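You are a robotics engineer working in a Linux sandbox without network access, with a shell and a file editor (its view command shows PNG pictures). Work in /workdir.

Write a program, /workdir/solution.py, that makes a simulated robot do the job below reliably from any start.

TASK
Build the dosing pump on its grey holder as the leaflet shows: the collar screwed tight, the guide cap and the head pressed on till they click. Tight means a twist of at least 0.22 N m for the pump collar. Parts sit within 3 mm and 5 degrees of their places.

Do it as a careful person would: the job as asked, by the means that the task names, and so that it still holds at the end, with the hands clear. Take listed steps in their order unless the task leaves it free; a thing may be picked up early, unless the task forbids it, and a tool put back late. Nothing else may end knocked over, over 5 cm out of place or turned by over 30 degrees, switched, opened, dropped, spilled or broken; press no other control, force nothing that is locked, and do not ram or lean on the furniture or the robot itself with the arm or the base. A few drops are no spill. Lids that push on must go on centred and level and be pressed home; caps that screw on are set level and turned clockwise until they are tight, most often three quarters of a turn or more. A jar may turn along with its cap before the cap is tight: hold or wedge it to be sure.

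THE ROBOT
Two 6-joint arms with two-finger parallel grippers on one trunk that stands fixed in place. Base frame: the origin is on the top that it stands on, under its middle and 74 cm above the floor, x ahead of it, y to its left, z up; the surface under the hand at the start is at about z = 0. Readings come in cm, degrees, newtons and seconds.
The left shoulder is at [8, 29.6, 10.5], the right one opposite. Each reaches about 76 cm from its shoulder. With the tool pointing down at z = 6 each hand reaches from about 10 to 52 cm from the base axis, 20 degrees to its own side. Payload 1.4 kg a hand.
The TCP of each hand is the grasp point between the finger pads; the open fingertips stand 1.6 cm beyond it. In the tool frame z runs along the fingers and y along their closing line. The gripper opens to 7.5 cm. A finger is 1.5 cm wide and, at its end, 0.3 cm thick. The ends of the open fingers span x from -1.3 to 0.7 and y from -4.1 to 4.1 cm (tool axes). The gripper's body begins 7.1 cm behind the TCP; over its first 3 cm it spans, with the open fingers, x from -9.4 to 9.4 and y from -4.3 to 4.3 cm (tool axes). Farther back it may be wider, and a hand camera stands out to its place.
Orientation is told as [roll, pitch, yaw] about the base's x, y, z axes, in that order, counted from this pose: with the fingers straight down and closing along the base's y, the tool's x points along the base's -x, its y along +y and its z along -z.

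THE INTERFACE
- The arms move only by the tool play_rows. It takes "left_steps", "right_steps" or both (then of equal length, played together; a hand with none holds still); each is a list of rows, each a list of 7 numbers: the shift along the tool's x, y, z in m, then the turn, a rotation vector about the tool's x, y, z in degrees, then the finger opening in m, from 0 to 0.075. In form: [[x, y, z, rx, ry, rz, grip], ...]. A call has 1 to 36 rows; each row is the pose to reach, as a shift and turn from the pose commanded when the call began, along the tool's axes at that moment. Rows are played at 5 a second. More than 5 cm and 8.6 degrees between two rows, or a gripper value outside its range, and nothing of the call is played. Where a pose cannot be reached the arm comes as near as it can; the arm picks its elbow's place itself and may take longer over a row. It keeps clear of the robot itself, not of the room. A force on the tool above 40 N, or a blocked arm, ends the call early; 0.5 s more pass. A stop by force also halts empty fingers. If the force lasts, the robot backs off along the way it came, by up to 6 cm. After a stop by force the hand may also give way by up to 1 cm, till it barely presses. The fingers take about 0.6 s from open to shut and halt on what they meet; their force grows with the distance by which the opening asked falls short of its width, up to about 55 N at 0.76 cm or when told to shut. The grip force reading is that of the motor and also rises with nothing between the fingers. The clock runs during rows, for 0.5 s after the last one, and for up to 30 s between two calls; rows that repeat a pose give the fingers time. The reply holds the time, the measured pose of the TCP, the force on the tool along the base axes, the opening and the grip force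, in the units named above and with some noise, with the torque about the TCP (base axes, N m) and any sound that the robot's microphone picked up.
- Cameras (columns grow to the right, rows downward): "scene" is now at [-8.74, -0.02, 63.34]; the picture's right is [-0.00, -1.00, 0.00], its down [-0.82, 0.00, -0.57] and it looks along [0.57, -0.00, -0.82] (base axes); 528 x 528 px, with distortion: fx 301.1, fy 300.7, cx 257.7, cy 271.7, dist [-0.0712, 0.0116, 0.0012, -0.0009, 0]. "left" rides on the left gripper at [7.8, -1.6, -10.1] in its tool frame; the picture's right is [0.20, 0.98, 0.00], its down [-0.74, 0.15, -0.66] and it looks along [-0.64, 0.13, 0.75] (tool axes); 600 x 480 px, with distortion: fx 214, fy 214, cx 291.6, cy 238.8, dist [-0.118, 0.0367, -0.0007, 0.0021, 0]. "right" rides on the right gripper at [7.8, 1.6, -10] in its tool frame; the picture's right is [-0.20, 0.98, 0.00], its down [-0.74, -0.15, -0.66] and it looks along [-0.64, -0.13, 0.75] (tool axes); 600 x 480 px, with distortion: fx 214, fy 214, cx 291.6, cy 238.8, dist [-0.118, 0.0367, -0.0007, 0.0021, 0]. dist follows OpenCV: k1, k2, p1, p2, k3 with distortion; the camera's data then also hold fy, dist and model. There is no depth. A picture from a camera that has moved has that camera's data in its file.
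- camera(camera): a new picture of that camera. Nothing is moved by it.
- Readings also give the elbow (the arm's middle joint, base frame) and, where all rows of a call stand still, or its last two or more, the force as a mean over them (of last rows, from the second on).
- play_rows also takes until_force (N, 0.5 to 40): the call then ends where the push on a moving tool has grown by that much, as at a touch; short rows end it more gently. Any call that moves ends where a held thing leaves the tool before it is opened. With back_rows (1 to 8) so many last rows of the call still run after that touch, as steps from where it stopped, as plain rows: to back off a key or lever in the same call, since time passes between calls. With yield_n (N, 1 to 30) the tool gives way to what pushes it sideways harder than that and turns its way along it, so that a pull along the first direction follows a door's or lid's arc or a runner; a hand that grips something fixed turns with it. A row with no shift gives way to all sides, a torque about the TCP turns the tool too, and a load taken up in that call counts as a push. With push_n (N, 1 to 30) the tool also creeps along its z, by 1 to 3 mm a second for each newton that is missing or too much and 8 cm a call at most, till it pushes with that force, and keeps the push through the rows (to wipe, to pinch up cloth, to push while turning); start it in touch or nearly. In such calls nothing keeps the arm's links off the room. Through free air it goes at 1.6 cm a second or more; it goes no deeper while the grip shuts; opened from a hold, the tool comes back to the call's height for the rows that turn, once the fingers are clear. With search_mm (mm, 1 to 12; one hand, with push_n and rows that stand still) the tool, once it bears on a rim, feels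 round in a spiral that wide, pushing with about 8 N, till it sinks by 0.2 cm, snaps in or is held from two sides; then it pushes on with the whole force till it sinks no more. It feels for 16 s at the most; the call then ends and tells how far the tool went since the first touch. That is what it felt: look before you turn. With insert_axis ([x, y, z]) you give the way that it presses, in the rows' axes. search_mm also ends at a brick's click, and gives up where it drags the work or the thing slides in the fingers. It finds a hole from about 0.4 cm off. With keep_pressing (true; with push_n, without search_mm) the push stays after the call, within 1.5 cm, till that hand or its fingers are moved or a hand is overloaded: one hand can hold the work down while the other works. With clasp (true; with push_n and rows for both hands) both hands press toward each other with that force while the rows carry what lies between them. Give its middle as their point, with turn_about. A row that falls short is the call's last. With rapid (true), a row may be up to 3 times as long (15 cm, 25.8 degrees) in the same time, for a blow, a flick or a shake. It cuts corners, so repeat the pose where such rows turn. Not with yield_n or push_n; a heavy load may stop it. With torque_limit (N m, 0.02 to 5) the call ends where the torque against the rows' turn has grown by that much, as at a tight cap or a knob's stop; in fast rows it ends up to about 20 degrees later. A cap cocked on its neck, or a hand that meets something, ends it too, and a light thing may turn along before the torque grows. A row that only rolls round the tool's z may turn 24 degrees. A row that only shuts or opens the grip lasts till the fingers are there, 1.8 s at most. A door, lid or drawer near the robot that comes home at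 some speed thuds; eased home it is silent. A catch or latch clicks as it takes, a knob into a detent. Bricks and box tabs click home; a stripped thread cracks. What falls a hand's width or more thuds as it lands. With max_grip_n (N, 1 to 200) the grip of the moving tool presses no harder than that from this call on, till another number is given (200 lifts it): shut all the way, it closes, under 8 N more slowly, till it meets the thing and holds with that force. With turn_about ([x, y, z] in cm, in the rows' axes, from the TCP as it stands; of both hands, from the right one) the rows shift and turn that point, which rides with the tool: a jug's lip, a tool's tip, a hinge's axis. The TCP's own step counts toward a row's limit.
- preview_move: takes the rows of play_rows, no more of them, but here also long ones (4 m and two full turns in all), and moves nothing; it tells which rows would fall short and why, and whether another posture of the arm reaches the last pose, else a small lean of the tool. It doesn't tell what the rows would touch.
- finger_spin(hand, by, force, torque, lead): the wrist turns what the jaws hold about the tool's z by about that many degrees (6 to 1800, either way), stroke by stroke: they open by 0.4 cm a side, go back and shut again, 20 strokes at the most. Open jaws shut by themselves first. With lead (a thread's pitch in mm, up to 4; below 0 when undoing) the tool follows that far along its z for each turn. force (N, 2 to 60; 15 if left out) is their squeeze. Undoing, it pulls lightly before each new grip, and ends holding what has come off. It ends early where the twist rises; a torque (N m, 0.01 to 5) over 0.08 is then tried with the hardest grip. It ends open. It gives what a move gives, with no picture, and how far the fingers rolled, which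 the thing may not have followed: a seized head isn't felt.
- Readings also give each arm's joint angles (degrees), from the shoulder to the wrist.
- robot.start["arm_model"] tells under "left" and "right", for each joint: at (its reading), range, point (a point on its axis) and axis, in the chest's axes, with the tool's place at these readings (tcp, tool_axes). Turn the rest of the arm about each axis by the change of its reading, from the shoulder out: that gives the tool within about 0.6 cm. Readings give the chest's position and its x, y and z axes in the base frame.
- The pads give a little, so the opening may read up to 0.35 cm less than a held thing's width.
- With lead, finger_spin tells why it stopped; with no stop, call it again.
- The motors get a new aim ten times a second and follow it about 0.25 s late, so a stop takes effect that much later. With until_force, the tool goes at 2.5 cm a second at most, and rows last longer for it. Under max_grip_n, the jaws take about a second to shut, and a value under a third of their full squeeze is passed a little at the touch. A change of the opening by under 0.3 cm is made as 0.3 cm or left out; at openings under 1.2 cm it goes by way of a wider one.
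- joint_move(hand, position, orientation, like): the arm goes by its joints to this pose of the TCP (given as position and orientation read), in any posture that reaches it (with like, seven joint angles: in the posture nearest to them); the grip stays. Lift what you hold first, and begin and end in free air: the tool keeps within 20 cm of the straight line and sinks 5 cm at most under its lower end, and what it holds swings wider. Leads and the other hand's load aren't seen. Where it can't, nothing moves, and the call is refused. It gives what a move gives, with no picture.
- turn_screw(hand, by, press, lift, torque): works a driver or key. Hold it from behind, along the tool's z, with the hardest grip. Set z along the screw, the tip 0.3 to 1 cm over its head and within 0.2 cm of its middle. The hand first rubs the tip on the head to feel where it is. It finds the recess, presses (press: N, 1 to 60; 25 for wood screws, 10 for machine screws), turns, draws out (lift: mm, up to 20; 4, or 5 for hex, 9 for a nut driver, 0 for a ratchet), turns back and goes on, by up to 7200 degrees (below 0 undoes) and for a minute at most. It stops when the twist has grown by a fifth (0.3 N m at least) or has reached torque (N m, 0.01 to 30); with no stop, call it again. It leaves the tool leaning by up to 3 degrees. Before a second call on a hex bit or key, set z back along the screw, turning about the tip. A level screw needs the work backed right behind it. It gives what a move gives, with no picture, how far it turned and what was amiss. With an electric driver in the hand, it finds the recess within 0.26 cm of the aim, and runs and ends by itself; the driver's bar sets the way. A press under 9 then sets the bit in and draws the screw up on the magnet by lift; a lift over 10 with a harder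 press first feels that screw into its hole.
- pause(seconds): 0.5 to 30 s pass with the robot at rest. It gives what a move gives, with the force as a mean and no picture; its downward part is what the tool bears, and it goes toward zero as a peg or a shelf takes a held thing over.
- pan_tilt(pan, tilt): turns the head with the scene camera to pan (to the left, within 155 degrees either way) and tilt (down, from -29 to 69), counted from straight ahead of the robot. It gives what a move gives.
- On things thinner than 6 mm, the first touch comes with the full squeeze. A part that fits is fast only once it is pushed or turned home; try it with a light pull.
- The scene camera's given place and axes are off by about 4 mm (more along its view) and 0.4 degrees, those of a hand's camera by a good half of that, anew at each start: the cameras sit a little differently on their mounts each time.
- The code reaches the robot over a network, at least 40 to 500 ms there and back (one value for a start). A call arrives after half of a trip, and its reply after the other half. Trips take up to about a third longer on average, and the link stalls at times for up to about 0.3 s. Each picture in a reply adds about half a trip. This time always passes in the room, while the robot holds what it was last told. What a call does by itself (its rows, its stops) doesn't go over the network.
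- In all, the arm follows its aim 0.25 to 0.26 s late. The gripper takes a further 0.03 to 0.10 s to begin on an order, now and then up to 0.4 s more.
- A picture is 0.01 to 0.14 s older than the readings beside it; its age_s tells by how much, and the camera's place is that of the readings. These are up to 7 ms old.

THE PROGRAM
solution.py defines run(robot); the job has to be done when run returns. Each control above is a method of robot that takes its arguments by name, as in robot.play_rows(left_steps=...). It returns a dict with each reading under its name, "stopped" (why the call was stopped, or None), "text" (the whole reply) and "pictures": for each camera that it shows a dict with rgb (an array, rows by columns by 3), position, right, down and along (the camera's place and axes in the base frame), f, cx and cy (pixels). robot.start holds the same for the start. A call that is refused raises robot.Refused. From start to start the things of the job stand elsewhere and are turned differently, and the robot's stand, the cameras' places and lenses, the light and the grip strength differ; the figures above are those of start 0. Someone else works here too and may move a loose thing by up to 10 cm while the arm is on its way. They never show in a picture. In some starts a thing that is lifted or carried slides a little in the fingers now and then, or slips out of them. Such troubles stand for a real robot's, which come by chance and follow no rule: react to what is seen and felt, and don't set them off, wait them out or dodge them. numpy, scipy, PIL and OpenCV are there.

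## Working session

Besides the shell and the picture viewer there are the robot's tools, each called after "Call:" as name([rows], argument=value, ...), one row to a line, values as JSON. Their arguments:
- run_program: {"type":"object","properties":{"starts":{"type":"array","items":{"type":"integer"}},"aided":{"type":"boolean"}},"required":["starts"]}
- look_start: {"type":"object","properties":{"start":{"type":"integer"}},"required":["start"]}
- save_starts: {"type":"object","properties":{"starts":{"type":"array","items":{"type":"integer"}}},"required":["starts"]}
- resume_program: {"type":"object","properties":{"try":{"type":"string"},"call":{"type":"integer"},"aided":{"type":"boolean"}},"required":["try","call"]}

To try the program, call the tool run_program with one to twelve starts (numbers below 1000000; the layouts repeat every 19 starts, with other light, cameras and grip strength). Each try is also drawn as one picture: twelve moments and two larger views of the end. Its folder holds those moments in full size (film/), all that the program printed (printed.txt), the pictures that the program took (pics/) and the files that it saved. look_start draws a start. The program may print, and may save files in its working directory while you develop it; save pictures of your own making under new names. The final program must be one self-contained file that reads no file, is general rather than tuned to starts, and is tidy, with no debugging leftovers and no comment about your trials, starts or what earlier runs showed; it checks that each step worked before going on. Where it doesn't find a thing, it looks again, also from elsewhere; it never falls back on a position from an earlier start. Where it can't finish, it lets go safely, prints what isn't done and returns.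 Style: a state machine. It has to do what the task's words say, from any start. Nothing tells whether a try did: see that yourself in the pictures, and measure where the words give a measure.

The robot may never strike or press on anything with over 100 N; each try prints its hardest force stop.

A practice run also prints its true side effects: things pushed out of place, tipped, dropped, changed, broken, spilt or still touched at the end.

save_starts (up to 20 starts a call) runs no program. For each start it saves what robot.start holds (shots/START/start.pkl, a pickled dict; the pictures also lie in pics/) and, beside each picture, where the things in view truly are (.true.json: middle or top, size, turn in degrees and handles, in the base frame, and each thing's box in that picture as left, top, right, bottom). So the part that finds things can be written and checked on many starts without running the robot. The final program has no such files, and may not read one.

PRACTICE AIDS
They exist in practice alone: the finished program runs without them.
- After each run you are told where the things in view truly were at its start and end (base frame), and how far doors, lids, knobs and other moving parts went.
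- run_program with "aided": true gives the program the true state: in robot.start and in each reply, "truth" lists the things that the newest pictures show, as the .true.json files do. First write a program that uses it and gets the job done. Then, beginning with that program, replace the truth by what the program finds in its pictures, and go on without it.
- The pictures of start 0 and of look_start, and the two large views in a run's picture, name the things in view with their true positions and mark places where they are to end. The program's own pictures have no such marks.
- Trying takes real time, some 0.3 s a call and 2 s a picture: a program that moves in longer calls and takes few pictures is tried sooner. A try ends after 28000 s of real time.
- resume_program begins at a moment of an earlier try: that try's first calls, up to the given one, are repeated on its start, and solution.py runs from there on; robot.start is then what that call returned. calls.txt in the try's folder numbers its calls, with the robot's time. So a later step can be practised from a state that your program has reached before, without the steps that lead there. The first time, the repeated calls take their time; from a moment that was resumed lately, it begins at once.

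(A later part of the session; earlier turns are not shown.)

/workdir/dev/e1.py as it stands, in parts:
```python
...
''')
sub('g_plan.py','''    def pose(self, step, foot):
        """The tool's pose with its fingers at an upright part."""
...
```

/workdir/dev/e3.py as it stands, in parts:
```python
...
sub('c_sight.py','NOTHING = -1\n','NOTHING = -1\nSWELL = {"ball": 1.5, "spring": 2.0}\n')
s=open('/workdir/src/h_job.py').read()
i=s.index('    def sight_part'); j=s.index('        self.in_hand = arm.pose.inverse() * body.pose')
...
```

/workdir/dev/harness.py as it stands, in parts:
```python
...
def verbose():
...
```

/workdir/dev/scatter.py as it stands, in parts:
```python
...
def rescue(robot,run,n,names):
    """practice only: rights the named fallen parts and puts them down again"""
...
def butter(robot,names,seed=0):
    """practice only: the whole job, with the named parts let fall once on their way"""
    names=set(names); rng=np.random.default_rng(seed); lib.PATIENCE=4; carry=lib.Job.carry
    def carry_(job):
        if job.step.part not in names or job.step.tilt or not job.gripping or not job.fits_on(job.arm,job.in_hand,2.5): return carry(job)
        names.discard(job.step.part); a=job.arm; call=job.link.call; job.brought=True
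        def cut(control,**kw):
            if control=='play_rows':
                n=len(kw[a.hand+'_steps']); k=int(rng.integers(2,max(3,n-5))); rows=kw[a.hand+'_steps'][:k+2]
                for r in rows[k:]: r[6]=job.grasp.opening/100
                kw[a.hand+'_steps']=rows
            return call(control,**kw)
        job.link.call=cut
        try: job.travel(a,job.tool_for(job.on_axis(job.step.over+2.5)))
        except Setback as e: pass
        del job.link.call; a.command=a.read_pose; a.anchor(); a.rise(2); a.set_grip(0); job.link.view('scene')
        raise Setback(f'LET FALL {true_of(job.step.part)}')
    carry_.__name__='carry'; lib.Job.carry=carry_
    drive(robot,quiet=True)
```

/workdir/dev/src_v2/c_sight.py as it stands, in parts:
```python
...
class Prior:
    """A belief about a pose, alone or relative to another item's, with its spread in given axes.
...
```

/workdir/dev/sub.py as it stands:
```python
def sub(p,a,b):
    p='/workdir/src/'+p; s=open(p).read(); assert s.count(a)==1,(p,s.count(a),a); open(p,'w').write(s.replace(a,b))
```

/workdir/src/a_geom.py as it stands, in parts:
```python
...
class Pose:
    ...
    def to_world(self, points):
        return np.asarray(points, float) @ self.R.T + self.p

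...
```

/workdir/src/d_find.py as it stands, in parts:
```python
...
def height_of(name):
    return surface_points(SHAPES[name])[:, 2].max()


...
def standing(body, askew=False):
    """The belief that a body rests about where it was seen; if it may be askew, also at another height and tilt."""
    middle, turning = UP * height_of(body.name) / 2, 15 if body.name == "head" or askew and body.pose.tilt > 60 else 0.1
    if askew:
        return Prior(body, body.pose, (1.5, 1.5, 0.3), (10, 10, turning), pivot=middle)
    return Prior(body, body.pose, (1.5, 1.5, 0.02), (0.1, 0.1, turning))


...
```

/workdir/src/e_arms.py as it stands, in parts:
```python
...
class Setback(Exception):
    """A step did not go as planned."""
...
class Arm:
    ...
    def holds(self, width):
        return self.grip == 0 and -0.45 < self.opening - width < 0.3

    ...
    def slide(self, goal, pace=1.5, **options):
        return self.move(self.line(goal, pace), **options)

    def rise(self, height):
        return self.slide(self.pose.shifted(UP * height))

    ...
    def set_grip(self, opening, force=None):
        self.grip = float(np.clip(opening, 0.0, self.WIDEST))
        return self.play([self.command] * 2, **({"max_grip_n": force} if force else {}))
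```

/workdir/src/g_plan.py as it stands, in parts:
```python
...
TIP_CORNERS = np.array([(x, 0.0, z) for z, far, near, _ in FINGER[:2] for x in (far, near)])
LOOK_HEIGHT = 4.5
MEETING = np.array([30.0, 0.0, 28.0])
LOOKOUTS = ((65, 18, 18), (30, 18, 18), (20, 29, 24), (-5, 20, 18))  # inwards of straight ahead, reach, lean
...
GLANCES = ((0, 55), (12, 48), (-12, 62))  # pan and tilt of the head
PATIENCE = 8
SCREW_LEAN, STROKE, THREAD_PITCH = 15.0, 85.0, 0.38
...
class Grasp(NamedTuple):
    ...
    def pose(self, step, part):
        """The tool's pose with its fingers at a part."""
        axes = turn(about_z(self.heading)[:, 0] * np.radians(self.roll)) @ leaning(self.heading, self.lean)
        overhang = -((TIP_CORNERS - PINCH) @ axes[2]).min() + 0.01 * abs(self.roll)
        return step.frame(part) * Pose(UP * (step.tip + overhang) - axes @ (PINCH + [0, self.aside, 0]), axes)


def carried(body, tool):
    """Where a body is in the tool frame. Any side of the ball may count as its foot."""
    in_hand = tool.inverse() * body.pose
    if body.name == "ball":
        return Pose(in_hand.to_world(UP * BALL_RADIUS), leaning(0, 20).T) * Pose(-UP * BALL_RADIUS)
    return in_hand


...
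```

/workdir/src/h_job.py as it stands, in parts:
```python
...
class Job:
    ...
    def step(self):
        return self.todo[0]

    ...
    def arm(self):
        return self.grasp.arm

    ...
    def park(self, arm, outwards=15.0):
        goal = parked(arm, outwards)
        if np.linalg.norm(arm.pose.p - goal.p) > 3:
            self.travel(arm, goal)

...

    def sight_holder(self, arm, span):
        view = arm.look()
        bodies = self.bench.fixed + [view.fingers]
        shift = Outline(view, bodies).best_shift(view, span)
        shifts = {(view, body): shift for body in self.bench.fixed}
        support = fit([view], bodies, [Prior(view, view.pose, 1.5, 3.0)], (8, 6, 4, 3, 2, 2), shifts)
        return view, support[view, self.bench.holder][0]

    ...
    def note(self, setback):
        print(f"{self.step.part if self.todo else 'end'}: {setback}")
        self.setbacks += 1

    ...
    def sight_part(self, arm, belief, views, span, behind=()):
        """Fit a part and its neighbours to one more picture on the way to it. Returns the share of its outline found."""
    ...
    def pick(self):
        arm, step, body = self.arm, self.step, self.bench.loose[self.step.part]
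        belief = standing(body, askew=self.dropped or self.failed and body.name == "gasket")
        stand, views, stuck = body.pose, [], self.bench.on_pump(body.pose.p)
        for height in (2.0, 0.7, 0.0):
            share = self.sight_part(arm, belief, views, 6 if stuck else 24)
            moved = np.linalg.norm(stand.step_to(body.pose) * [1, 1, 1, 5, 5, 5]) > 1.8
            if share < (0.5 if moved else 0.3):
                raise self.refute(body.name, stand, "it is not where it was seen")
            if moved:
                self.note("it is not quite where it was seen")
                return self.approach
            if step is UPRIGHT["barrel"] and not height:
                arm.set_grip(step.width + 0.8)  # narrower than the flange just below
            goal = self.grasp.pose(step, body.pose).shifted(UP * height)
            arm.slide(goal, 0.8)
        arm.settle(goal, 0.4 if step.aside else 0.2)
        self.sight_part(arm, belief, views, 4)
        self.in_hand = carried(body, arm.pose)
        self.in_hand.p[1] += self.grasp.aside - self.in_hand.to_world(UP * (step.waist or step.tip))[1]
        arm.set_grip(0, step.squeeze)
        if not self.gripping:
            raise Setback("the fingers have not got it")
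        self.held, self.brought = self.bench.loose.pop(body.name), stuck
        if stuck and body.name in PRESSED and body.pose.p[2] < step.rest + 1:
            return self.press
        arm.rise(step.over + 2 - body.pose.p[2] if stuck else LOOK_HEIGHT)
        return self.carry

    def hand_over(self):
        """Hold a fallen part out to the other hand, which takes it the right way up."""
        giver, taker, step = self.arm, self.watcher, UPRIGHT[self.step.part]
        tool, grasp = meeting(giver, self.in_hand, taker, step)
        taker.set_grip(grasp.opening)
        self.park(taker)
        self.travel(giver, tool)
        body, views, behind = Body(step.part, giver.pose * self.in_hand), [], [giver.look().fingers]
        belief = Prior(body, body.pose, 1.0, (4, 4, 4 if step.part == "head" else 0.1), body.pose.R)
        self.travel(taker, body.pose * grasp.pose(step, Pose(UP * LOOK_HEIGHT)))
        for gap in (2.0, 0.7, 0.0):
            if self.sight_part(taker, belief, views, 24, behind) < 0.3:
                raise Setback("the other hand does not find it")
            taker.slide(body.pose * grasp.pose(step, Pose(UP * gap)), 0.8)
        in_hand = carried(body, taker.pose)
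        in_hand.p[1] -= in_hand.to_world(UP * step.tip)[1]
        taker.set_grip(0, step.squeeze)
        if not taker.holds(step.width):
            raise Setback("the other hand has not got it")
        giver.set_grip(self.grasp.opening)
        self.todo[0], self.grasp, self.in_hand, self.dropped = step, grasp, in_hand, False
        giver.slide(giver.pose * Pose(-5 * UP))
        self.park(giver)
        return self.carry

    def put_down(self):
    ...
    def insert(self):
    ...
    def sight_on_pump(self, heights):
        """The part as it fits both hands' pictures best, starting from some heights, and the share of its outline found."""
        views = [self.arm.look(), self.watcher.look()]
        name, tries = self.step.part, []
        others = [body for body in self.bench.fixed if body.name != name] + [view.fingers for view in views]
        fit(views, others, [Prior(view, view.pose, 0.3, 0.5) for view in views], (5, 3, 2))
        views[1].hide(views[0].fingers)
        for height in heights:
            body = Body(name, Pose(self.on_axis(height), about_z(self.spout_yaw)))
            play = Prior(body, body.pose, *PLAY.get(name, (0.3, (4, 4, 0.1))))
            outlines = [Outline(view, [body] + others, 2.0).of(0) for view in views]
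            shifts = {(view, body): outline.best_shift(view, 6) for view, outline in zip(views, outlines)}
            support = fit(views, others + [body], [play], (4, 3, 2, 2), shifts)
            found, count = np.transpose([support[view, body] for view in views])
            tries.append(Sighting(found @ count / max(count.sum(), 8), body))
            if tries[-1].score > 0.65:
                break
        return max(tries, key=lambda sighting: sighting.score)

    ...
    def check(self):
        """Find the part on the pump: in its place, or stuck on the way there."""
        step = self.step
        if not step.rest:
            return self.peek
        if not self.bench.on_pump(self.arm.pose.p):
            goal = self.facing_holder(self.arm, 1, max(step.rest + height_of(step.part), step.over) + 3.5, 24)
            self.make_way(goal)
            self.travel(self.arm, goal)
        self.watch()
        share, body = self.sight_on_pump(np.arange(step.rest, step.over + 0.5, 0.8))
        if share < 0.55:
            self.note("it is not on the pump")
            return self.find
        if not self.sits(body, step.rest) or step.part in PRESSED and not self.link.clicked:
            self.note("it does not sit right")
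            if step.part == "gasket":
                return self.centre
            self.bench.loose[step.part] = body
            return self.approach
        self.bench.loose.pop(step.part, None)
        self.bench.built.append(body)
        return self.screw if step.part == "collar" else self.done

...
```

View /workdir/view/a.png

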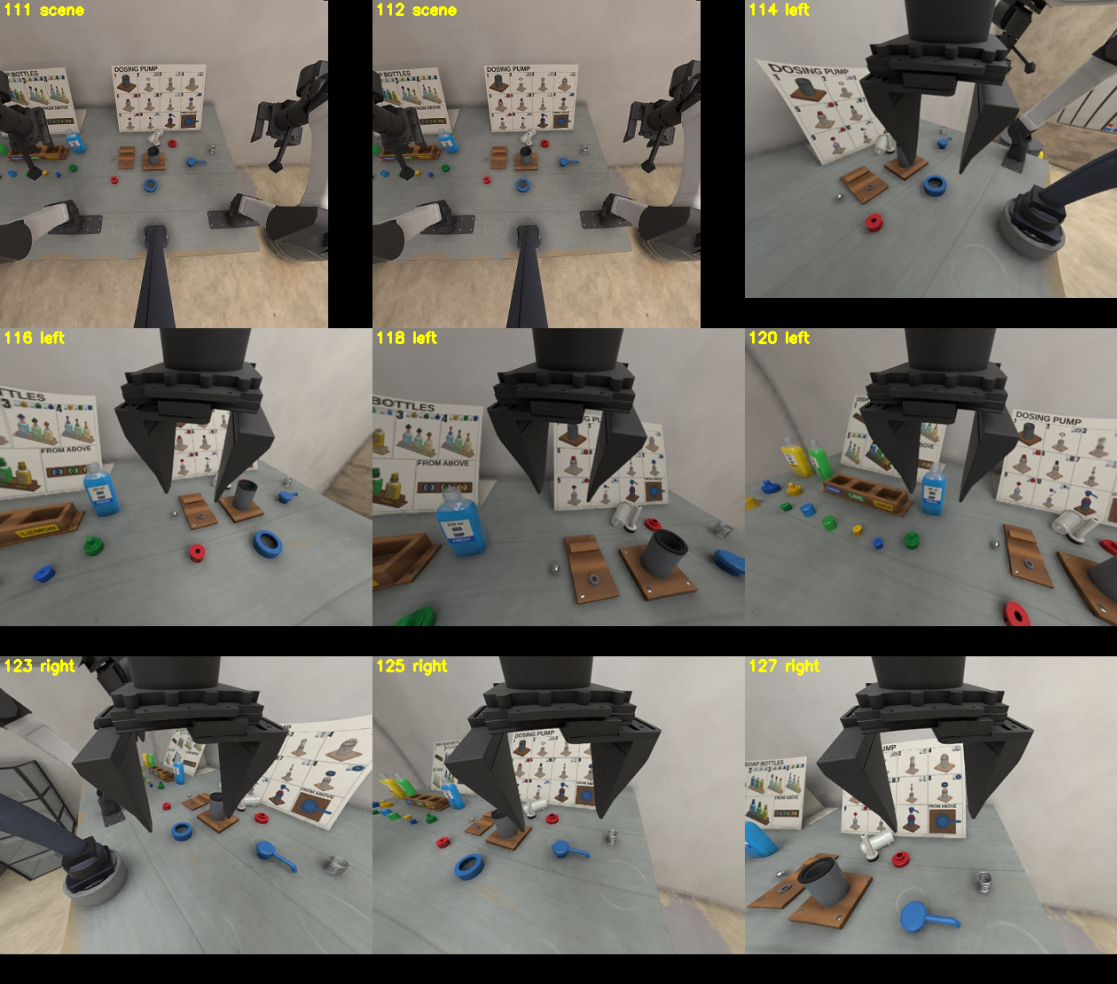

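```bash
cd /workdir; cat src/e_arms.py src/f_bench.py
```

```text
# ---------------------------------------------------------------- the arms

TABLE_POINTS = np.array(list(itertools.product(np.arange(10, 50, 1.5), np.arange(-32, 30, 1.5), [0.0])))


class Setback(Exception):
    """A step did not go as planned."""


TROUBLE = (Setback, ArithmeticError, LookupError, ValueError)


class Link:
    """The robot and its newest readings."""

    def __init__(self, robot):
        self.robot, self.reading, self.clicked = robot, robot.start, False

    def call(self, control, **arguments):
        try:
            reply = getattr(self.robot, control)(**arguments)
        except self.robot.Refused as refusal:
            raise Setback(f"{control} was refused: {refusal}") from refusal
        if "left_position" in reply:
            self.reading = reply
        self.clicked |= any(line.startswith("heard") and ("snap" in line or "click" in line) for line in reply["text"].splitlines())
        return reply

    def view(self, camera):
        view = View(self.call("camera", camera=camera)["pictures"][camera], TABLE_POINTS)
        view.camera = camera
        return view


class Chain:
    """The joints of one arm as the robot's own model gives them."""

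    def __init__(self, model, chest):
        self.used = [i for i, (low, high) in enumerate(model["range"]) if high > low]
        self.zero, self.range = (np.array(model[key])[self.used] for key in ("at", "range"))
        self.points = np.array(model["point"])[self.used] + chest
        self.axes = unit(np.array(model["axis"])[self.used])
        self.end = Pose(np.add(model["tcp"], chest), squared_up(np.transpose(model["tool_axes"])))

    def frames(self, q):
        """The tool's pose, and a point and the axis of each joint."""
        link, points, axes = Pose(), [], []
        for angle, point, axis in zip(np.radians(q - self.zero), self.points, self.axes):
            points.append(link.to_world(point))
            axes.append(link.R @ axis)
            rotation = turn(axis * angle)
            link = link * Pose(point - rotation @ point, rotation)
        return link * self.end, np.array(points), np.array(axes)

    def tool(self, q):
        return self.frames(q)[0]

    def jacobian(self, q):
        tool, points, axes = self.frames(q)
        return tool, np.vstack([np.cross(axes, tool.p - points).T, axes.T])

    def solve(self, pose, seed=None):
        """Joint angles, whatever their ranges, that give the pose or come near it."""
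        if seed is None:
            swing = bearing(pose.p - self.points[0]) - bearing(self.end.p - self.points[0])
            seed = self.zero + np.eye(6)[0] * self.axes[0, 2] * wrap(swing)
        q, weights = np.array(seed, float), np.array([1, 1, 1, 20, 20, 20.0])
        for _ in range(25):
            tool, jacobian = self.jacobian(q)
            miss, jacobian = tool.step_to(pose) * weights, jacobian * weights[:, None]
            if np.linalg.norm(miss) < 2e-3:
                break
            step = np.linalg.solve(jacobian.T @ jacobian + 0.5 * np.eye(6), jacobian.T @ miss)
            q += np.degrees(step * min(1, 0.5 / np.abs(step).max()))
        return q


def eased(count):
    """Shares of a way, for so many rows, that begin and end gently."""
    t = np.arange(1, count + 1) / count
    return (t + t * t * (3 - 2 * t)) / 2


class Arm:
    """One arm with its camera. Poses are true ones, as far as pictures have corrected the readings."""

    # Degrees by which each joint trails its command: unloaded, and for each cm of lever that the hand's weight has.
    FRICTION = np.array([0.33, 0.03, 0.07, 0.72, 0.47, 0.5])
    LOAD_FRICTION = np.array([0.0, 0.035, 0.035, 0.038, 0.0, 0.0])
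    SAG = np.array([0.0, -0.08, -0.16, -0.05, 0.0, 0.0])
    STIFFNESS = np.array([80.0, 80.0, 80.0, 10.0, 10.0, 10.0])
    WIDEST = 7.5

    def __init__(self, link, hand):
        self.link, self.hand = link, hand
        start = link.reading
        self.chain = Chain(start["arm_model"][hand], start["chest position"])
        self.offsets, self.base_shift, self.drift = np.zeros(6), np.zeros(3), np.zeros(6)
        self.learnt = np.zeros(6)
        self.command, self.grip = self.read_pose, min(self.opening, self.WIDEST)
        self.mount = self.command.inverse() * View(start["pictures"][hand], TABLE_POINTS).stated

    @property
    def read_pose(self):
        return Pose(self.link.reading[f"{self.hand}_position"], tool_axes(*self.link.reading[f"{self.hand}_orientation"]))

    @property
    def opening(self):
        return self.link.reading[f"{self.hand}_opening"]

    @property
    def q(self):
        return self.chain.solve(self.read_pose, np.array(self.link.reading[f"{self.hand}_joint angles"])[self.chain.used])

    @property
    def pose(self):
        return self.pose_at(self.q)

    def holds(self, width):
        return self.grip == 0 and -0.45 < self.opening - width < 0.3

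    def pose_at(self, q):
        return self.chain.tool(q + self.offsets).shifted(self.base_shift).stepped(self.drift)

    @property
    def lag(self):
        """How far friction holds each joint from its command."""
        q = self.q
        return self.chain.solve(self.command, q) - q - self.SAG

    def friction(self, q):
        tool, pivots, axes = self.chain.frames(q)
        levers = (np.cross(tool.to_world([0, 0, -10]) - pivots, UP) * axes).sum(1)
        return self.FRICTION + self.LOAD_FRICTION * np.abs(levers) + np.clip(self.learnt, -0.25, 0.35)

    def joints_for(self, pose, seed=None, margin=2.5):
        """The joint readings at a pose, or None if it is out of reach."""
        q = self.chain.solve(pose.stepped(-self.drift).shifted(-self.base_shift), seed) - self.offsets
        low, high = self.chain.range.T
        there = np.abs(self.pose_at(q).step_to(pose)).max() < 0.003
        return q if there and (q > low + margin).all() and (q < high - margin).all() else None

    def reaches(self, pose, rise):
        """Whether the tool gets to a pose, and to some way above it, with room to spare."""
        postures = (self.joints_for(pose.shifted(UP * z), margin=4.0) for z in (0, rise))
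        return all(q is not None and self.own_room(q) > 0 for q in postures)

    def leeway(self, pose):
        """How far, at a pose, all joints stay from their limits; 0 if that is too little."""
        q = self.joints_for(pose, margin=8.0)
        return 0.0 if q is None else np.abs(self.chain.range.T - q).min()

    def own_room(self, q):
        """How far the open hand is from where the robot stops it for its own base and upper arm."""
        tool, (base, shoulder, elbow, *_), _ = self.chain.frames(q)
        return min(cKDTree(np.linspace(a, b, 12)).query(tool.to_world(OPEN_HAND))[0].min() - keep
                   for a, b, keep in ((base * [1, 1, 0], base + 4 * UP, 8.2), (shoulder, elbow, 6.0)))

    def heading_to(self, point):
        return bearing(point - self.chain.points[0])

    def look(self):
        view = self.link.view(self.hand)
        view.joints, view.pose = self.q, self.pose * self.mount
        view.fingers = Fingers(view, self.mount, self.opening)
        return view

    def trust(self, view):
        """Take over where a fitted picture says that the hand is."""
        self.drift = np.zeros(6)
        self.drift = self.pose_at(view.joints).step_to(view.pose * self.mount.inverse())

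    def find_mount(self):
        """Find how the camera sits on the hand, from the fingers in its picture."""
        view = self.look()
        view.pose, view.hidden[int(0.6 * view.size[1]):] = self.mount, 1
        fingers = Body("fingers", Pose(), finger_solids(self.opening))
        shifts = {(view, fingers): Outline(view, [fingers]).best_shift(view, 12)}
        fit([view], [fingers], [Prior(view, self.mount, 0.3, 0.25)], (4, 3, 2, 2), shifts)
        self.mount = view.pose

    def calibrate(self, views, landmark):
        """Find the joints' offsets from pictures that were fitted to a landmark."""
        def misses(x):
            self.offsets, self.base_shift = x[:6], x[6:]
            rows = [x / np.r_[np.full(6, 3.0), 0.5, 0.5, 0.15]]
            for view in views:
                error = self.pose_at(view.joints) * self.mount * view.pose.inverse()
                rows += [(error.to_world(landmark) - landmark) / 0.12, np.degrees(turn_vector(error.R)) / 0.35]
            return np.concatenate(rows)

        self.drift = np.zeros(6)
        return np.abs(misses(least_squares(misses, np.zeros(9), loss="soft_l1", diff_step=1e-3, x_scale=1.0).x)).max()

    def anchor(self):
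        """Command the pose that is read. Rows count from the command, which a stop leaves unknown."""
        pose, reading = self.read_pose, self.link.reading
        with contextlib.suppress(Setback):
            self.link.call("joint_move", hand=self.hand, position=reading[f"{self.hand}_position"],
                           orientation=reading[f"{self.hand}_orientation"], like=reading[f"{self.hand}_joint angles"])
            self.command = pose

    def play(self, aims, **options):
        """Play rows through the aims, which are poses as the robot reads them."""
        for first in range(0, len(aims), 36):
            chunk, start = aims[first:first + 36], self.command
            steps = [self.command.inverse() * aim for aim in chunk]
            rows = [np.r_[s.p / 100, np.degrees(turn_vector(s.R)), self.grip / 100].tolist() for s in steps]
            reply = self.link.call("play_rows", **{f"{self.hand}_steps": rows}, **options)
            if reply["stopped"] or "out of reach" in reply["text"]:
                self.command = self.read_pose
                self.anchor()
                if not reply["stopped"] and min(np.linalg.norm(p - chunk[-1].p) for p in (start.p, self.command.p)) > 2.0:
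                    raise Setback(f"the {self.hand} arm fell short")
                break
            self.command = chunk[-1]
        return reply

    def follow(self, path, hold=2, load=None, **options):
        """Move through joint readings, each command leading its joint by what friction takes.

        load is a force, in newtons, that the tool is to put on what it touches at the end.
        """
        here, way, aims = self.q, np.zeros(6), []
        lag = np.clip(self.lag, -self.friction(here) - 0.6, self.friction(here) + 0.6)
        stuck = np.where(np.abs(path[-1] - here) < 0.8, lag, 0)
        for q in path:
            moved = np.abs(q - here) > 0.1
            way, here = np.where(moved, np.sign(q - here), way), np.where(moved, q, here)
            aims.append(here + self.SAG + np.where(way, way * np.maximum(self.friction(q), way * stuck), 0.5 * lag))
        if load is not None:
            aims.append(aims[-1] + np.degrees(self.chain.jacobian(here)[1][:3].T @ load / 100 / self.STIFFNESS))
        reply = self.play(self._spaced(aims) + [self.chain.tool(aims[-1])] * hold, **options)
        if load is None and not options and not reply["stopped"]:
            self.learnt += 0.15 * np.clip(way * self.lag - self.friction(here), -0.4, 0.4) * np.abs(way)
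        return reply

    def move(self, path, **options):
        """Follow a path in free air. Near its own body the robot may have bent the last command unannounced."""
        if (np.abs(self.lag) > self.friction(self.q) + 0.7).any():
            self.anchor()
        return self.follow(path, **options)

    def _spaced(self, aims):
        poses, last = [], self.chain.solve(self.command, self.q)
        for q in aims:
            step = self.chain.tool(last).step_to(self.chain.tool(q))
            count = int(max(np.linalg.norm(step[:3]) / 4.6, np.degrees(np.linalg.norm(step[3:])) / 8.0)) + 1
            poses += [self.chain.tool(last + (q - last) * (i + 1) / count) for i in range(count)]
            last = q
        return poses

    def line(self, goal, pace):
        """Joint readings along the straight way to a pose, pace cm apart."""
        start, q, path = self.pose, self.q, []
        step = start.step_to(goal)
        length = max(np.linalg.norm(step[:3]), np.degrees(np.linalg.norm(step[3:])) / 4)
        for share in eased(int(length / pace) + 2):
            q = self.joints_for(start.stepped(step * share), q, margin=1.2)
            if q is None:
                raise Setback(f"the {self.hand} hand cannot reach {np.round(goal.p)}")
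            path.append(q)
        return path

    def slide(self, goal, pace=1.5, **options):
        return self.move(self.line(goal, pace), **options)

    def rise(self, height):
        return self.slide(self.pose.shifted(UP * height))

    def nudge(self, point, goal, axes, joints, **options):
        """Bring a point of the tool frame to a goal, along some base axes and by some joints alone."""
        q, here = self.q, self.pose.to_world(point)
        _, pivots, directions = self.chain.frames(q + self.offsets)
        levers = np.cross(directions, here - pivots).T[np.ix_(axes, joints)]
        step = np.zeros(6)
        step[joints] = np.degrees(np.linalg.pinv(levers) @ (goal - here)[axes])
        return self.move([q + step * share for share in eased(int(np.abs(step).max() / 0.5) + 1)], **options)

    def trim(self, point, goal):
        """Take out what friction has left of a sideways miss, with the wrist, whose levers are short."""
        for _ in range(4):
            if np.linalg.norm((self.pose.to_world(point) - goal)[:2]) > 0.055:
                self.nudge(point, goal, [0, 1], [3, 4, 5])

    def settle(self, goal, tolerance=0.2):
        """Take out what is left of a miss in height."""
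        for _ in range(3):
            if abs(self.pose.p[2] - goal.p[2]) > tolerance:
                self.nudge(np.zeros(3), goal.p, [2], [1])

    def set_grip(self, opening, force=None):
        self.grip = float(np.clip(opening, 0.0, self.WIDEST))
        return self.play([self.command] * 2, **({"max_grip_n": force} if force else {}))


# ---------------------------------------------------------------- the bench and ways across it

# Cuts across a finger up to its heel, and the gripper's body with its camera, in the tool frame.
FINGER_ROOM = np.array(FINGER[:4] + [(-6.0, -9.2, 0.9, 2.3), (-7.1, -9.4, 0.9, 2.3)])[::-1]
LINK_RADIUS = 4.5
BODY_POINTS = np.array(list(itertools.product(np.linspace(-9.4, 9.4, 11), np.linspace(-4.3, 4.3, 6), (-7.1, -10, -13))))


def hand_points(opening):
    points = []
    for z in np.linspace(1.6, -7.1, 12):
        far, near, thickness = (np.interp(z, FINGER_ROOM[:, 0], FINGER_ROOM[:, i]) for i in (1, 2, 3))
        across = np.linspace(far, near, int(near - far) + 2)
        points += [(x, side * (opening / 2 + y), z) for x in across for side in (-1, 1) for y in (0, thickness)]
    return np.vstack([points, BODY_POINTS])


OPEN_HAND = hand_points(7.5)


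class Post:
    """An upright obstacle: a rectangle with rounded corners, from the table up to a height."""

    def __init__(self, centre, top, radius=0.0, half=(0.0, 0.0), yaw=0.0):
        self.frame, self.top = Pose(np.r_[centre[:2], 0.0], about_z(yaw)), top
        self.radius, self.half = radius, np.array(half)

    def distance(self, points):
        local = self.frame.to_local(points)
        out = np.abs(local[..., :2]) - self.half
        side = np.linalg.norm(np.maximum(out, 0), axis=-1) + np.minimum(out.max(-1), 0) - self.radius
        above = local[..., 2] - self.top
        return np.where((side > 0) & (above > 0), np.hypot(side, above), np.maximum(side, above))


class Wall:
    """A body of one convex solid, as an obstacle."""

    def __init__(self, body):
        self.pose, self.planes = body.pose, body.solids[0].planes

    def distance(self, points):
        return (self.pose.to_local(points) @ self.planes[:, :3].T + self.planes[:, 3]).max(-1)


def link_points(arm, q):
    """Points along the middle of an arm's links."""
    joints = arm.chain.frames(q)[1]
    return np.vstack([np.linspace(a, b, 6) for a, b in zip(joints[1:], joints[2:])])


def arm_clouds(arm):
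    """Clouds of points whose convex outlines cover an arm in a picture."""
    ball = ALL_AROUND * (LINK_RADIUS + 1)
    joints, points = arm.chain.frames(arm.q)[1], hand_points(arm.opening)
    fingers, body = np.split(points, [-len(BODY_POINTS)])
    camera = np.vstack([arm.mount.p + 0.6 * ball, body])
    plate = joints[0] * [1, 1, 0] + list(itertools.product((-5, 5), (-11, 11), (0, 1)))
    return [np.vstack([a + ball, b + ball]) for a, b in zip(joints, joints[1:])] + [plate] + [
        arm.pose.to_world(cloud) for cloud in (fingers[fingers[:, 1] < 0], fingers[fingers[:, 1] > 0], camera)]


class OtherArm:
    """An arm that stands still, as an obstacle."""

    def __init__(self, arm, q):
        self.hand = cKDTree(arm.pose_at(q).to_world(hand_points(arm.opening)))
        self.links = cKDTree(link_points(arm, q))

    def distance(self, points):
        return np.minimum(self.hand.query(points)[0] - 1.0, self.links.query(points)[0] - LINK_RADIUS)


def posts_of(body):
    """Posts that enclose a body, one for each of its solids."""
    posts = []
    for solid in body.solids:
        frame = body.pose * solid.frame
        if isinstance(solid, Hull):
            low, high = solid.corners.min(0), solid.corners.max(0)
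            posts.append(Post(frame.to_world((low + high) / 2), frame.p[2] + high[2], 0, (high - low)[:2] / 2, frame.yaw))
        elif isinstance(solid, Ball):
            posts.append(Post(frame.p, frame.p[2] + solid.radius, solid.radius))
        else:
            radius, length = solid.a.max(0)
            a, b = frame.to_world([UP * solid.a[:, 1].min(), UP * length])
            top = max(a[2], b[2]) + radius * np.sin(np.radians(frame.tilt))
            posts.append(Post((a + b) / 2, top, radius, (np.linalg.norm((b - a)[:2]) / 2, 0), bearing(b - a)))
    return posts


MAST = [Post((0, 0), 70.0, 3.0), Post((0, 0), 3.5, 0.0, (6.0, 6.0))]
PLATES = [Post((6, y), 0.5, 0.0, (7.5, 12.0)) for y in (-30, 30)]
SHOULDERS = [Post((6, y), 15.0, 6.5) for y in (-30, 30)]
MAST_CLOUD = np.array(list(itertools.product((-6, 6), (-6, 6), (0, 10))))


class Bench:
    """What stands where."""

    def __init__(self):
        self.holder = self.tray = self.leaflet = None
        self.built, self.loose, self.strangers = [], {}, []

    @property
    def fixed(self):
        return [body for body in (self.holder, self.tray) if body] + self.built

    def _posts(self, bodies):
        return [post for body in bodies + ([Body("bar", self.tray.pose)] if self.tray else []) for post in posts_of(body)]

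    def _surroundings(self):
        return self.strangers + ([Wall(self.leaflet)] if self.leaflet else []) + MAST

    def on_pump(self, point):
        return np.linalg.norm((point - self.holder.pose.p)[:2]) < 4.5 and point[2] > 1.5

    def obstacles(self, taken=None):
        """All but a part that is to be taken, and but the pump if that part is stuck on it."""
        fixed = [self.tray] if taken and self.on_pump(taken.pose.p) else self.fixed
        loose = [body for body in self.loose.values() if not taken or body.name != taken.name]
        return self._posts(fixed + loose) + self._surroundings()

    def places(self, radius, bodies=()):
        """The bench's spots, raised onto the boards, and at which of them a thing has room besides some bodies."""
        spots, free = SPOTS.copy(), np.ones(SPOTS.shape[:2], bool)
        for post in self._posts(self.fixed):
            if post.top < 2:
                over = post.distance(SPOTS - 9 * UP) < radius - 0.9
                spots[over, 2] = np.maximum(spots[over, 2], post.top)
        tall = [post for post in self._posts(self.fixed) if post.top >= 2]
        for obstacle in tall + [post for body in bodies for post in posts_of(body)] + self._surroundings() + PLATES:
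            free &= obstacle.distance(SPOTS + 0.2 * UP) > radius - 0.5
        if self.leaflet:
            beyond, aside, _ = np.moveaxis(self.leaflet.pose.to_local(SPOTS), -1, 0)
            free &= (beyond < 0) | (np.abs(np.abs(aside) - 31) < 7)
        return spots, free


def clearance(points, obstacles):
    return min((obstacle.distance(points).min() for obstacle in obstacles), default=np.inf)


def sweep(arm, start, end):
    """Joint readings along the direct way between two postures."""
    step = arm.pose_at(start).step_to(arm.pose_at(end))
    rows = max(np.linalg.norm(step[:3]) / 3.0, np.degrees(np.linalg.norm(step[3:])) / 5.5, np.abs(end - start).max() / 7)
    return [start + (end - start) * share for share in eased(int(rows) + 2)]


def raised(arm, pose, height):
    """The posture above a pose at some height, leaning the tool as far as that takes."""
    heading = bearing(-pose.R[:, 0])
    spot = np.r_[pose.p[:2], max(height, pose.p[2])]
    radial = arm.heading_to(spot)
    for axes in [pose.R] + [leaning(h, lean) for h in (heading, radial) for lean in (20, 28, 36, 44)]:
        q = arm.joints_for(Pose(spot, axes), margin=4.0)
        if q is not None:
            return q
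    return None


def route(arm, goal, points, obstacles):
    """The simplest way to a pose on which the given points of the tool frame keep clear."""
    end = arm.joints_for(goal)
    if end is None:
        raise Setback(f"the {arm.hand} hand cannot reach {np.round(goal.p)}")

    def room(path):
        cloud = np.array([arm.pose_at(q).to_world(points) for q in path])
        links = np.array([link_points(arm, q) for q in path])
        rooms = [np.minimum(each.distance(cloud).min(1), each.distance(links).min(1) - LINK_RADIUS) for each in obstacles]
        return np.min(rooms + [cloud[..., 2].min(1), [2.0 + arm.own_room(q) for q in path]], axis=0)

    def spare(path):
        """The least room beyond what is wanted, which is less only near tight ends."""
        away = np.linalg.norm([arm.pose_at(q).p - [arm.pose.p, goal.p] for q in path], axis=-1)
        return (room(path) - np.minimum(2.5, (at_ends - 0.3 + 0.3 * away).min(1))).min()

    at_ends, ways = room([arm.q, end]), []
    for height in (0, 12, 16, 20, 24):
        up, over = raised(arm, arm.pose, height), raised(arm, goal, height)
        for stops in ([up], [over], [up, over]) if height else ([],):
            if all(q is not None for q in stops):
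                stops = [arm.q] + stops + [end]
                path = [q for a, b in zip(stops, stops[1:]) if np.abs(b - a).max() > 0.5 for q in sweep(arm, a, b)]
                path = path or [end]
                ways.append((spare(path), path))
                if ways[-1][0] >= 0:
                    return path
    return max(ways, key=lambda way: way[0])[1]
```

```bash
cd /workdir; for p in gasket barrel piston collar cap head; do echo $p $(grep -h "built $p" runs/03[1-5]_start*/out.txt | awk '{for(i=1;i<=NF;i++) if($i=="true"||$i=="None") {print $(i-1); break}}' | sort -n | tr '\n' ' '); done
```

```text
gasket 0.59 0.60 0.62 0.63 0.66 0.69 0.70 0.71 0.71 0.71 0.71 0.72 0.72 0.73 0.73 0.74 0.74 0.75 0.75 0.75 0.75 0.77 0.79 0.79 0.79 0.79 0.79 0.80 0.80 0.81 0.82 0.82
barrel 0.78 0.83 0.83 0.84 0.84 0.84 0.85 0.86 0.86 0.87 0.87 0.87 0.87 0.88 0.88 0.88 0.88 0.88 0.88 0.88 0.88 0.89 0.89 0.89 0.90 0.90 0.90 0.91 0.93
piston 0.84 0.86 0.90 0.90 0.90 0.90 0.90 0.95 0.95 0.95 0.95 0.95 0.95 0.95 0.95 0.95 0.95 1.00 1.00 1.00 1.00 1.00 1.00 1.00 1.00 1.00 1.00 1.00 1.00
collar 0.86 0.86 0.86 0.90 0.90 0.90 0.91 0.91 0.91 0.92 0.92 0.92 0.93 0.93 0.93 0.93 0.93 0.94 0.94 0.94 0.94 0.94 0.94 0.94 0.94 0.94 0.94 0.94 0.94 0.94 0.94 0.94 0.95 0.95 0.95 0.95 0.95 0.95 0.95 0.95 0.96 0.96 0.96 0.96 0.96 0.96 0.96 0.96 0.96 0.97 0.97 0.97 0.97 0.97 0.97 0.97
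cap 0.70 0.73 0.74 0.75 0.76 0.76 0.78 0.78 0.79 0.79 0.80 0.80 0.81 0.81 0.81 0.81 0.81 0.81 0.81 0.82 0.82 0.82 0.82 0.83 0.83 0.83 0.84 0.86
head 0.72 0.75 0.76 0.77 0.77 0.78 0.79 0.80 0.81 0.81 0.82 0.83 0.84 0.85 0.86 0.86 0.87 0.88 0.89 0.91 0.91 0.92 0.92 0.92 0.93 0.93 0.94 0.96
```

```bash
cd /workdir; grep -h "built gasket" runs/038_start*/out.txt | cut -c1-140; grep -h "built gasket" runs/03[1-5]_start*/out.txt | sort -k9 | awk '{for(i=1;i<=NF;i++) if($i=="true") {if ($(i-1)<0.67) print; break}}' | cut -c1-140; grep -h "built" runs/0[23]*_start*/out.txt | awk '{for(i=1;i<=NF;i++) if($i=="true") {if ($(i-1)<0.6) print; break}}' | cut -c1-140 | head -40
```

```text
  built gasket [0.4  0.18 8.18] tilt 6.3 yaw -89.9 0.18 true [41.6, 4.3, 0.2] tilt 0 z [0.0, 0.4]
  built gasket [-0.11  0.05  7.94] tilt 0.8 yaw -90.1 0.73 true [32.9, 0.1, 8.2] tilt 0 z [8.0, 8.4]
  built gasket [ 0.12 -0.21  8.12] tilt 3.9 yaw -90.3 0.13 true [43.0, 9.0, 0.7] tilt 11 z [-0.2, 1.6]
  built gasket [-0.51 -0.23  8.39] tilt 5.4 yaw -90.2 0.20 true [43.0, 9.0, 0.7] tilt 11 z [-0.2, 1.6]
  built gasket [0.01 0.03 7.9 ] tilt 0.7 yaw -90.3 0.77 true [33.0, 0.0, 8.2] tilt 0 z [8.0, 8.4]
  built gasket [0.43 0.   8.18] tilt 5.1 yaw -89.9 0.19 true [38.3, 4.4, 0.9] tilt 162 z [0.0, 1.9]
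  built gasket [ 0.08 -0.07  7.97] tilt 0.9 yaw -90.0 0.75 true [33.1, -0.1, 8.2] tilt 180 z [8.0, 8.4]
  built gasket [ 0.58 -0.03  7.75] tilt 4.8 yaw -90.2 0.26 true [43.5, 7.9, 0.7] tilt 11 z [-0.2, 1.5]
  built gasket [-0.11 -0.01  7.92] tilt 0.9 yaw -90.3 0.74 true [32.9, 0.0, 8.2] tilt 0 z [8.0, 8.4]
  built gasket [-0.41 -0.32  7.83] tilt 1.5 yaw -89.5 0.59 true [32.7, -5.1, 8.2] tilt 0 z [8.0, 8.4]
  built gasket [0.11 0.29 8.11] tilt 1.3 yaw -89.5 0.60 true [33.2, -4.8, 8.2] tilt 0 z [8.0, 8.4]
  built gasket [0.13 0.11 7.78] tilt 0.7 yaw -89.5 0.62 true [33.1, -4.8, 8.2] tilt 0 z [8.0, 8.4]
  built gasket [-0.08 -0.    7.84] tilt 0.9 yaw -89.6 0.66 true [28.0, -5.0, 8.2] tilt 0 z [8.0, 8.4]
  built gasket [-0.09 -0.02  7.82] tilt 1.0 yaw -90.0 0.63 true [32.9, 0.0, 8.2] tilt 0 z [8.0, 8.4]
  built barrel [ 0.03 -0.05  1.74] tilt 0.8 yaw -34.2 true [33.0, -0.1, 6.0] tilt 0 z [1.8, 10.2]
  built barrel [ 0.03 -0.05  1.74] tilt 0.8 yaw -34.2 true [33.0, 0.0, 6.0] tilt 0 z [1.8, 10.2]
  built barrel [ 0.03 -0.05  1.74] tilt 0.8 yaw -34.2 true [32.9, 0.0, 6.0] tilt 0 z [1.8, 10.2]
  built barrel [ 0.03 -0.05  1.74] tilt 0.8 yaw -34.2 true [32.9, 0.0, 6.0] tilt 0 z [1.8, 10.2]
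  built cap [-0.08  0.05  9.18] tilt 0.5 yaw -2.7 true [32.9, 0.0, 10.3] tilt 0 z [9.3, 11.3]
  built head [-0.12  0.04 13.89] tilt 0.8 yaw -88.7 true [33.0, -2.5, 15.4] tilt 1 z [13.9, 16.9] yaw -89.0
  built piston [-0.02  0.09  7.98] tilt 1.0 yaw -31.8 true [33.0, 0.1, 11.6] tilt 1 z [7.8, 15.4]
  built collar [0.06 0.03 7.65] tilt 0.6 yaw -17.5 true [33.0, 0.0, 8.8] tilt 0 z [7.7, 9.8]
  built barrel [-0.1   0.06  1.86] tilt 0.5 yaw -4.0 true [32.9, 0.0, 6.0] tilt 0 z [1.8, 10.2]
  built barrel [-0.1   0.06  1.86] tilt 0.5 yaw -4.0 true [32.9, 0.0, 6.0] tilt 0 z [1.8, 10.2]
  built barrel [-0.1   0.06  1.86] tilt 0.5 yaw -4.0 true [32.9, 0.1, 6.0] tilt 0 z [1.8, 10.2]
  built barrel [-0.1   0.06  1.86] tilt 0.5 yaw -4.0 true [32.9, 0.0, 6.0] tilt 0 z [1.8, 10.2]
  built head [-0.05 -0.06 14.02] tilt 1.1 yaw -89.1 true [33.2, -2.5, 15.4] tilt 0 z [13.9, 16.9] yaw -88.0
  built piston [ 0.   -0.01  7.89] tilt 0.5 yaw 0.0 [0.93, 0.0] true [32.9, -0.1, 11.6] tilt 0 z [7.8, 15.4]
  built cap [-0.03 -0.03  9.33] tilt 0.6 yaw -90.1 [0.8, 0.5] true [33.0, 0.0, 10.3] tilt 0 z [9.3, 11.3]
  built piston [0.01 0.   7.77] tilt 0.4 yaw -0.0 [1.0, 0.0] true [32.9, 0.0, 11.6] tilt 1 z [7.8, 15.5]
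  built piston [0.01 0.02 7.78] tilt 1.1 yaw -0.0 [0.44, 0.0] true [33.1, -5.1, 11.6] tilt 1 z [7.8, 15.4]
  built piston [-0.34 -0.31  8.33] tilt 1.9 yaw -90.3 0.57 true [33.0, -0.1, 11.6] tilt 0 z [7.8, 15.4]
  built gasket [-0.37 -0.01  8.56] tilt 3.3 yaw -90.1 0.16 true [32.6, -0.5, 11.4] tilt 1 z [11.1, 11.6]
  built gasket [-0.41 -0.32  7.83] tilt 1.5 yaw -89.5 0.59 true [32.7, -5.1, 8.2] tilt 0 z [8.0, 8.4]
  built gasket [0.4  0.18 8.18] tilt 6.3 yaw -89.9 0.18 true [41.6, 4.3, 0.2] tilt 0 z [0.0, 0.4]
  built barrel [0.13 0.09 5.04] tilt 3.9 yaw -90.0 0.16 true [46.9, -1.1, 2.2] tilt 84 z [-0.7, 5.1]
  built barrel [-0.28 -0.2   5.67] tilt 2.4 yaw -90.1 0.18 true [46.9, -1.1, 2.2] tilt 84 z [-0.7, 5.1]
  built gasket [ 0.12 -0.21  8.12] tilt 3.9 yaw -90.3 0.13 true [43.0, 9.0, 0.7] tilt 11 z [-0.2, 1.6]
  built gasket [-0.51 -0.23  8.39] tilt 5.4 yaw -90.2 0.20 true [43.0, 9.0, 0.7] tilt 11 z [-0.2, 1.6]
  built barrel [ 0.16 -0.24  5.18] tilt 3.0 yaw -90.3 0.11 true [44.7, -5.6, 2.2] tilt 84 z [-1.5, 5.9]
  built barrel [0.24 0.12 2.61] tilt 7.5 yaw -90.1 0.17 true [44.7, -5.6, 2.2] tilt 84 z [-1.5, 5.9]
  built gasket [0.43 0.   8.18] tilt 5.1 yaw -89.9 0.19 true [38.3, 4.4, 0.9] tilt 162 z [0.0, 1.9]
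  built barrel [ 0.27 -0.16  7.5 ] tilt 4.6 yaw -90.0 0.23 true [23.6, 14.8, 2.2] tilt 84 z [-1.4, 5.8]
  built barrel [0.3  0.13 6.4 ] tilt 0.5 yaw -90.0 0.22 true [23.6, 14.8, 2.2] tilt 84 z [-1.4, 5.8]
  built gasket [ 0.58 -0.03  7.75] tilt 4.8 yaw -90.2 0.26 true [43.5, 7.9, 0.7] tilt 11 z [-0.2, 1.5]
  built barrel [0.14 0.05 4.8 ] tilt 1.9 yaw -90.3 0.22 true [58.6, 19.6, 2.2] tilt 84 z [-1.3, 5.7]
  built piston [-0. -0.  9.] tilt 0.9 yaw -90.3 0.21 true [34.3, -18.5, 1.2] tilt 97 z [-1.1, 3.4]
```

```bash
cd /workdir/dev; cat > /tmp/x.py <<'E'
from sub import sub
sub('d_find.py','''    middle, turning = UP * height_of(body.name) / 2, 15 if body.name == "head" or askew and body.pose.tilt > 60 else 0.1
    if askew:
        return Prior(body, body.pose, (1.5, 1.5, 0.3), (10, 10, turning), pivot=middle)
    return Prior(body, body.pose, (1.5, 1.5, 0.02), (0.1, 0.1, turning))
''','''    pose, spin = body.pose, 15 if body.name == "head" else 0.1
    if askew:
        middle = UP * height_of(body.name) / 2
        return Prior(body, pose, 1.5 - 1.2 * np.abs(pose.R[2]), (10, 10, spin), pose.R, pivot=middle)
    return Prior(body, pose, (1.5, 1.5, 0.02), (0.1, 0.1, spin))
''')
sub('h_job.py','''            taker.slide(body.pose * grasp.pose(step, Pose(UP * gap)), 0.8)
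        in_hand = carried(body, taker.pose)
        in_hand.p[1] -= in_hand.to_world(UP * step.tip)[1]
        taker.set_grip(0, step.squeeze)
        if not taker.holds(step.width):
            raise Setback("the other hand has not got it")
        giver.set_grip(self.grasp.opening)
        self.todo[0], self.grasp, self.in_hand, self.dropped = step, grasp, in_hand, False
        giver.slide(giver.pose * Pose(-5 * UP))
        self.park(giver)
        return self.carry
''','''            if step.part == "barrel" and not gap:
                taker.set_grip(BESIDE_FLANGE)
            taker.slide(body.pose * grasp.pose(step, Pose(UP * gap)), 0.8)
        in_hand = carried(body, taker.pose)
        in_hand.p[1] -= in_hand.to_world(UP * step.tip)[1]
        taker.set_grip(0, step.squeeze)
        if not taker.holds(step.width):
            self.withdraw(taker, grasp)
            raise Setback("the other hand has not got it")
        giving = self.grasp
        self.todo[0], self.grasp, self.in_hand, self.dropped = step, grasp, in_hand, False
        self.withdraw(giver, giving)
        return self.carry
''')
sub('h_job.py','''            if self.sight_part(taker, belief, views, 24, behind) < 0.3:
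                raise Setback''','''            if self.sight_part(taker, belief, views, 24, behind) < 0.3:
                self.withdraw(grasp)
                raise Setback''')
sub('h_job.py','self.withdraw(taker, grasp)','self.withdraw(grasp)')
sub('h_job.py','self.withdraw(giver, giving)','self.withdraw(giving)')
sub('h_job.py','''    def sight_holder(self, arm, span):''','''    def withdraw(self, grasp):
        """Open a hand and draw it back from a part that the other one holds."""
        grasp.arm.set_grip(grasp.opening)
        grasp.arm.slide(grasp.arm.pose * Pose(-5 * UP))
        self.park(grasp.arm)

    def sight_holder(self, arm, span):''')
sub('h_job.py','arm.set_grip(step.width + 0.8)  # narrower than the flange just below','arm.set_grip(BESIDE_FLANGE)')
sub('g_plan.py','LOOK_HEIGHT = 4.5\n','''BESIDE_FLANGE = 4.32  # an opening at which the fingertips clear the barrel's neck but cannot slip over its flange
FOUND = {"gasket": 0.45, "piston": 0.7}  # share of the outline that shows a part on the pump, where not the usual one
LOOK_HEIGHT = 4.5
''')
sub('g_plan.py','PATIENCE = 8','PATIENCE = 12')
sub('h_job.py','''        if share < 0.55:
            self.note("it is not on the pump")''','''        if share < FOUND.get(step.part, 0.55):
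            self.note("it is not on the pump")''')
sub('h_job.py','if tries[-1].score > 0.65:','if tries[-1].score > FOUND.get(name, 0.55) + 0.1:')
E
PYTHONPATH=. python /tmp/x.py; cat ../runs/036_start6[678]/printed.txt | cut -c1-150
```

```text
END
find_gasket
gasket k4 from [36.24  6.26 10.59] true [39.0, 11.8, 1.9] tilt 0 z [1.7, 2.1]
barrel k9 from [32.62 -0.15 10.66] true [28.8, -16.0, 2.2] tilt 84 z [-1.6, 6.0]
ball k4 from [32.51 -0.1  12.79] true [52.3, 0.8, 0.8] tilt 112 z [-0.4, 2.1]
cage k4 from [36.23  1.14 11.58] true [43.7, 4.2, 0.9] tilt 0 z [0.0, 1.8]
spring k5 from [ 40.47 -24.23  12.36] true [40.5, -29.8, 1.5] tilt 0 z [0.0, 3.0]
piston k7 from [33.5  -1.3  12.08] true [49.5, 2.7, 1.2] tilt 97 z [-1.4, 3.7]
collar k3 from [ 27.62 -10.66  11.36] true [20.4, -15.5, 1.1] tilt 180 z [0.0, 2.1]
cap k9 from [32.61 -0.14 18.16] true [32.7, -0.3, 8.2] tilt 180 z [7.2, 9.2]
head k7 from [36.12 -9.39  4.25] true [33.8, -5.7, 2.2] tilt 169 z [-0.1, 4.5] yaw 45.0
ck 181
END
find_gasket
gasket k4 from [37.19 12.26 14.11] true [49.3, 12.7, 0.2] tilt 0 z [0.0, 0.4]
barrel k6 from [38.79  2.59 11.05] true [47.2, -2.9, 2.2] tilt 84 z [-1.6, 6.0]
ball k4 from [43.72 16.94  7.21] true [46.0, 21.0, 0.8] tilt 69 z [-0.4, 2.0]
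cage k6 from [34.47  4.33 11.52] true [-297.5, -195.9, -72.5] tilt 90 z [-74.6, -70.5]
spring it is not where it was seen
piston the right hand cannot reach [41. -3. 19.]
collar the right hand cannot reach [32.  0. 24.]
cap it is not where it was seen
head k3 from [ 44.19 -16.9    6.64] true [42.6, -21.1, 1.5] tilt 0 z [0.0, 2.9] yaw 178.0
ck 153
END
find_gasket
gasket k8 from [35.39  0.24 12.24] true [44.7, 10.6, 0.2] tilt 0 z [0.0, 0.4]
barrel k5 from [27.54  2.1  10.05] true [29.6, 2.8, 2.2] tilt 84 z [-1.4, 5.7]
ball k9 from [33.01 -4.83 12.56] true [33.1, -5.2, 2.0] tilt 9 z [1.1, 2.9]
cage the left hand cannot reach [33. -4. 18.]
spring k8 from [32.83 -4.97 12.44] true [40.9, 1.3, 1.5] tilt 0 z [0.0, 3.0]
piston k3 from [31.96  8.36  9.92] true [29.6, 13.7, 3.8] tilt 0 z [0.0, 7.6]
collar k8 from [33.17 -4.73 18.12] true [50.1, -17.2, 1.1] tilt 180 z [0.0, 2.1]
cap k9 from [ 30.66 -12.22  15.16] true [26.3, -18.6, 1.0] tilt 0 z [0.0, 2.0]
head k4 from [ 45.46 -28.25   4.22] true [45.7, -26.2, 1.5] tilt 0 z [0.0, 2.9] yaw 75.0
ck 179
```

```bash
cd /workdir; cat > solution.py <<'E'
import sys
sys.path.insert(0,'/workdir/dev')
from scatter import *
def run(robot):
    verbose(); rescue(robot,'036_start66',181,['head','barrel'])
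E
sed -i 's/names=set(names); rng=np.random.default_rng(seed); lib.PATIENCE=4;/names=set(names); rng=np.random.default_rng(seed); lib.PATIENCE=7;/; s/a.anchor(); a.rise(2); a.set_grip(0)/a.anchor(); up(a); a.set_grip(0)/' dev/scatter.py
cat >> dev/scatter.py <<'E'
def up(a):
    try: a.rise(2)
    except Setback: pass
E
ls runs/036_start66
```

```text
calls.txt
ck
film
film.png
fits
log.pkl
out.txt
pics
printed.txt
solution.py
```

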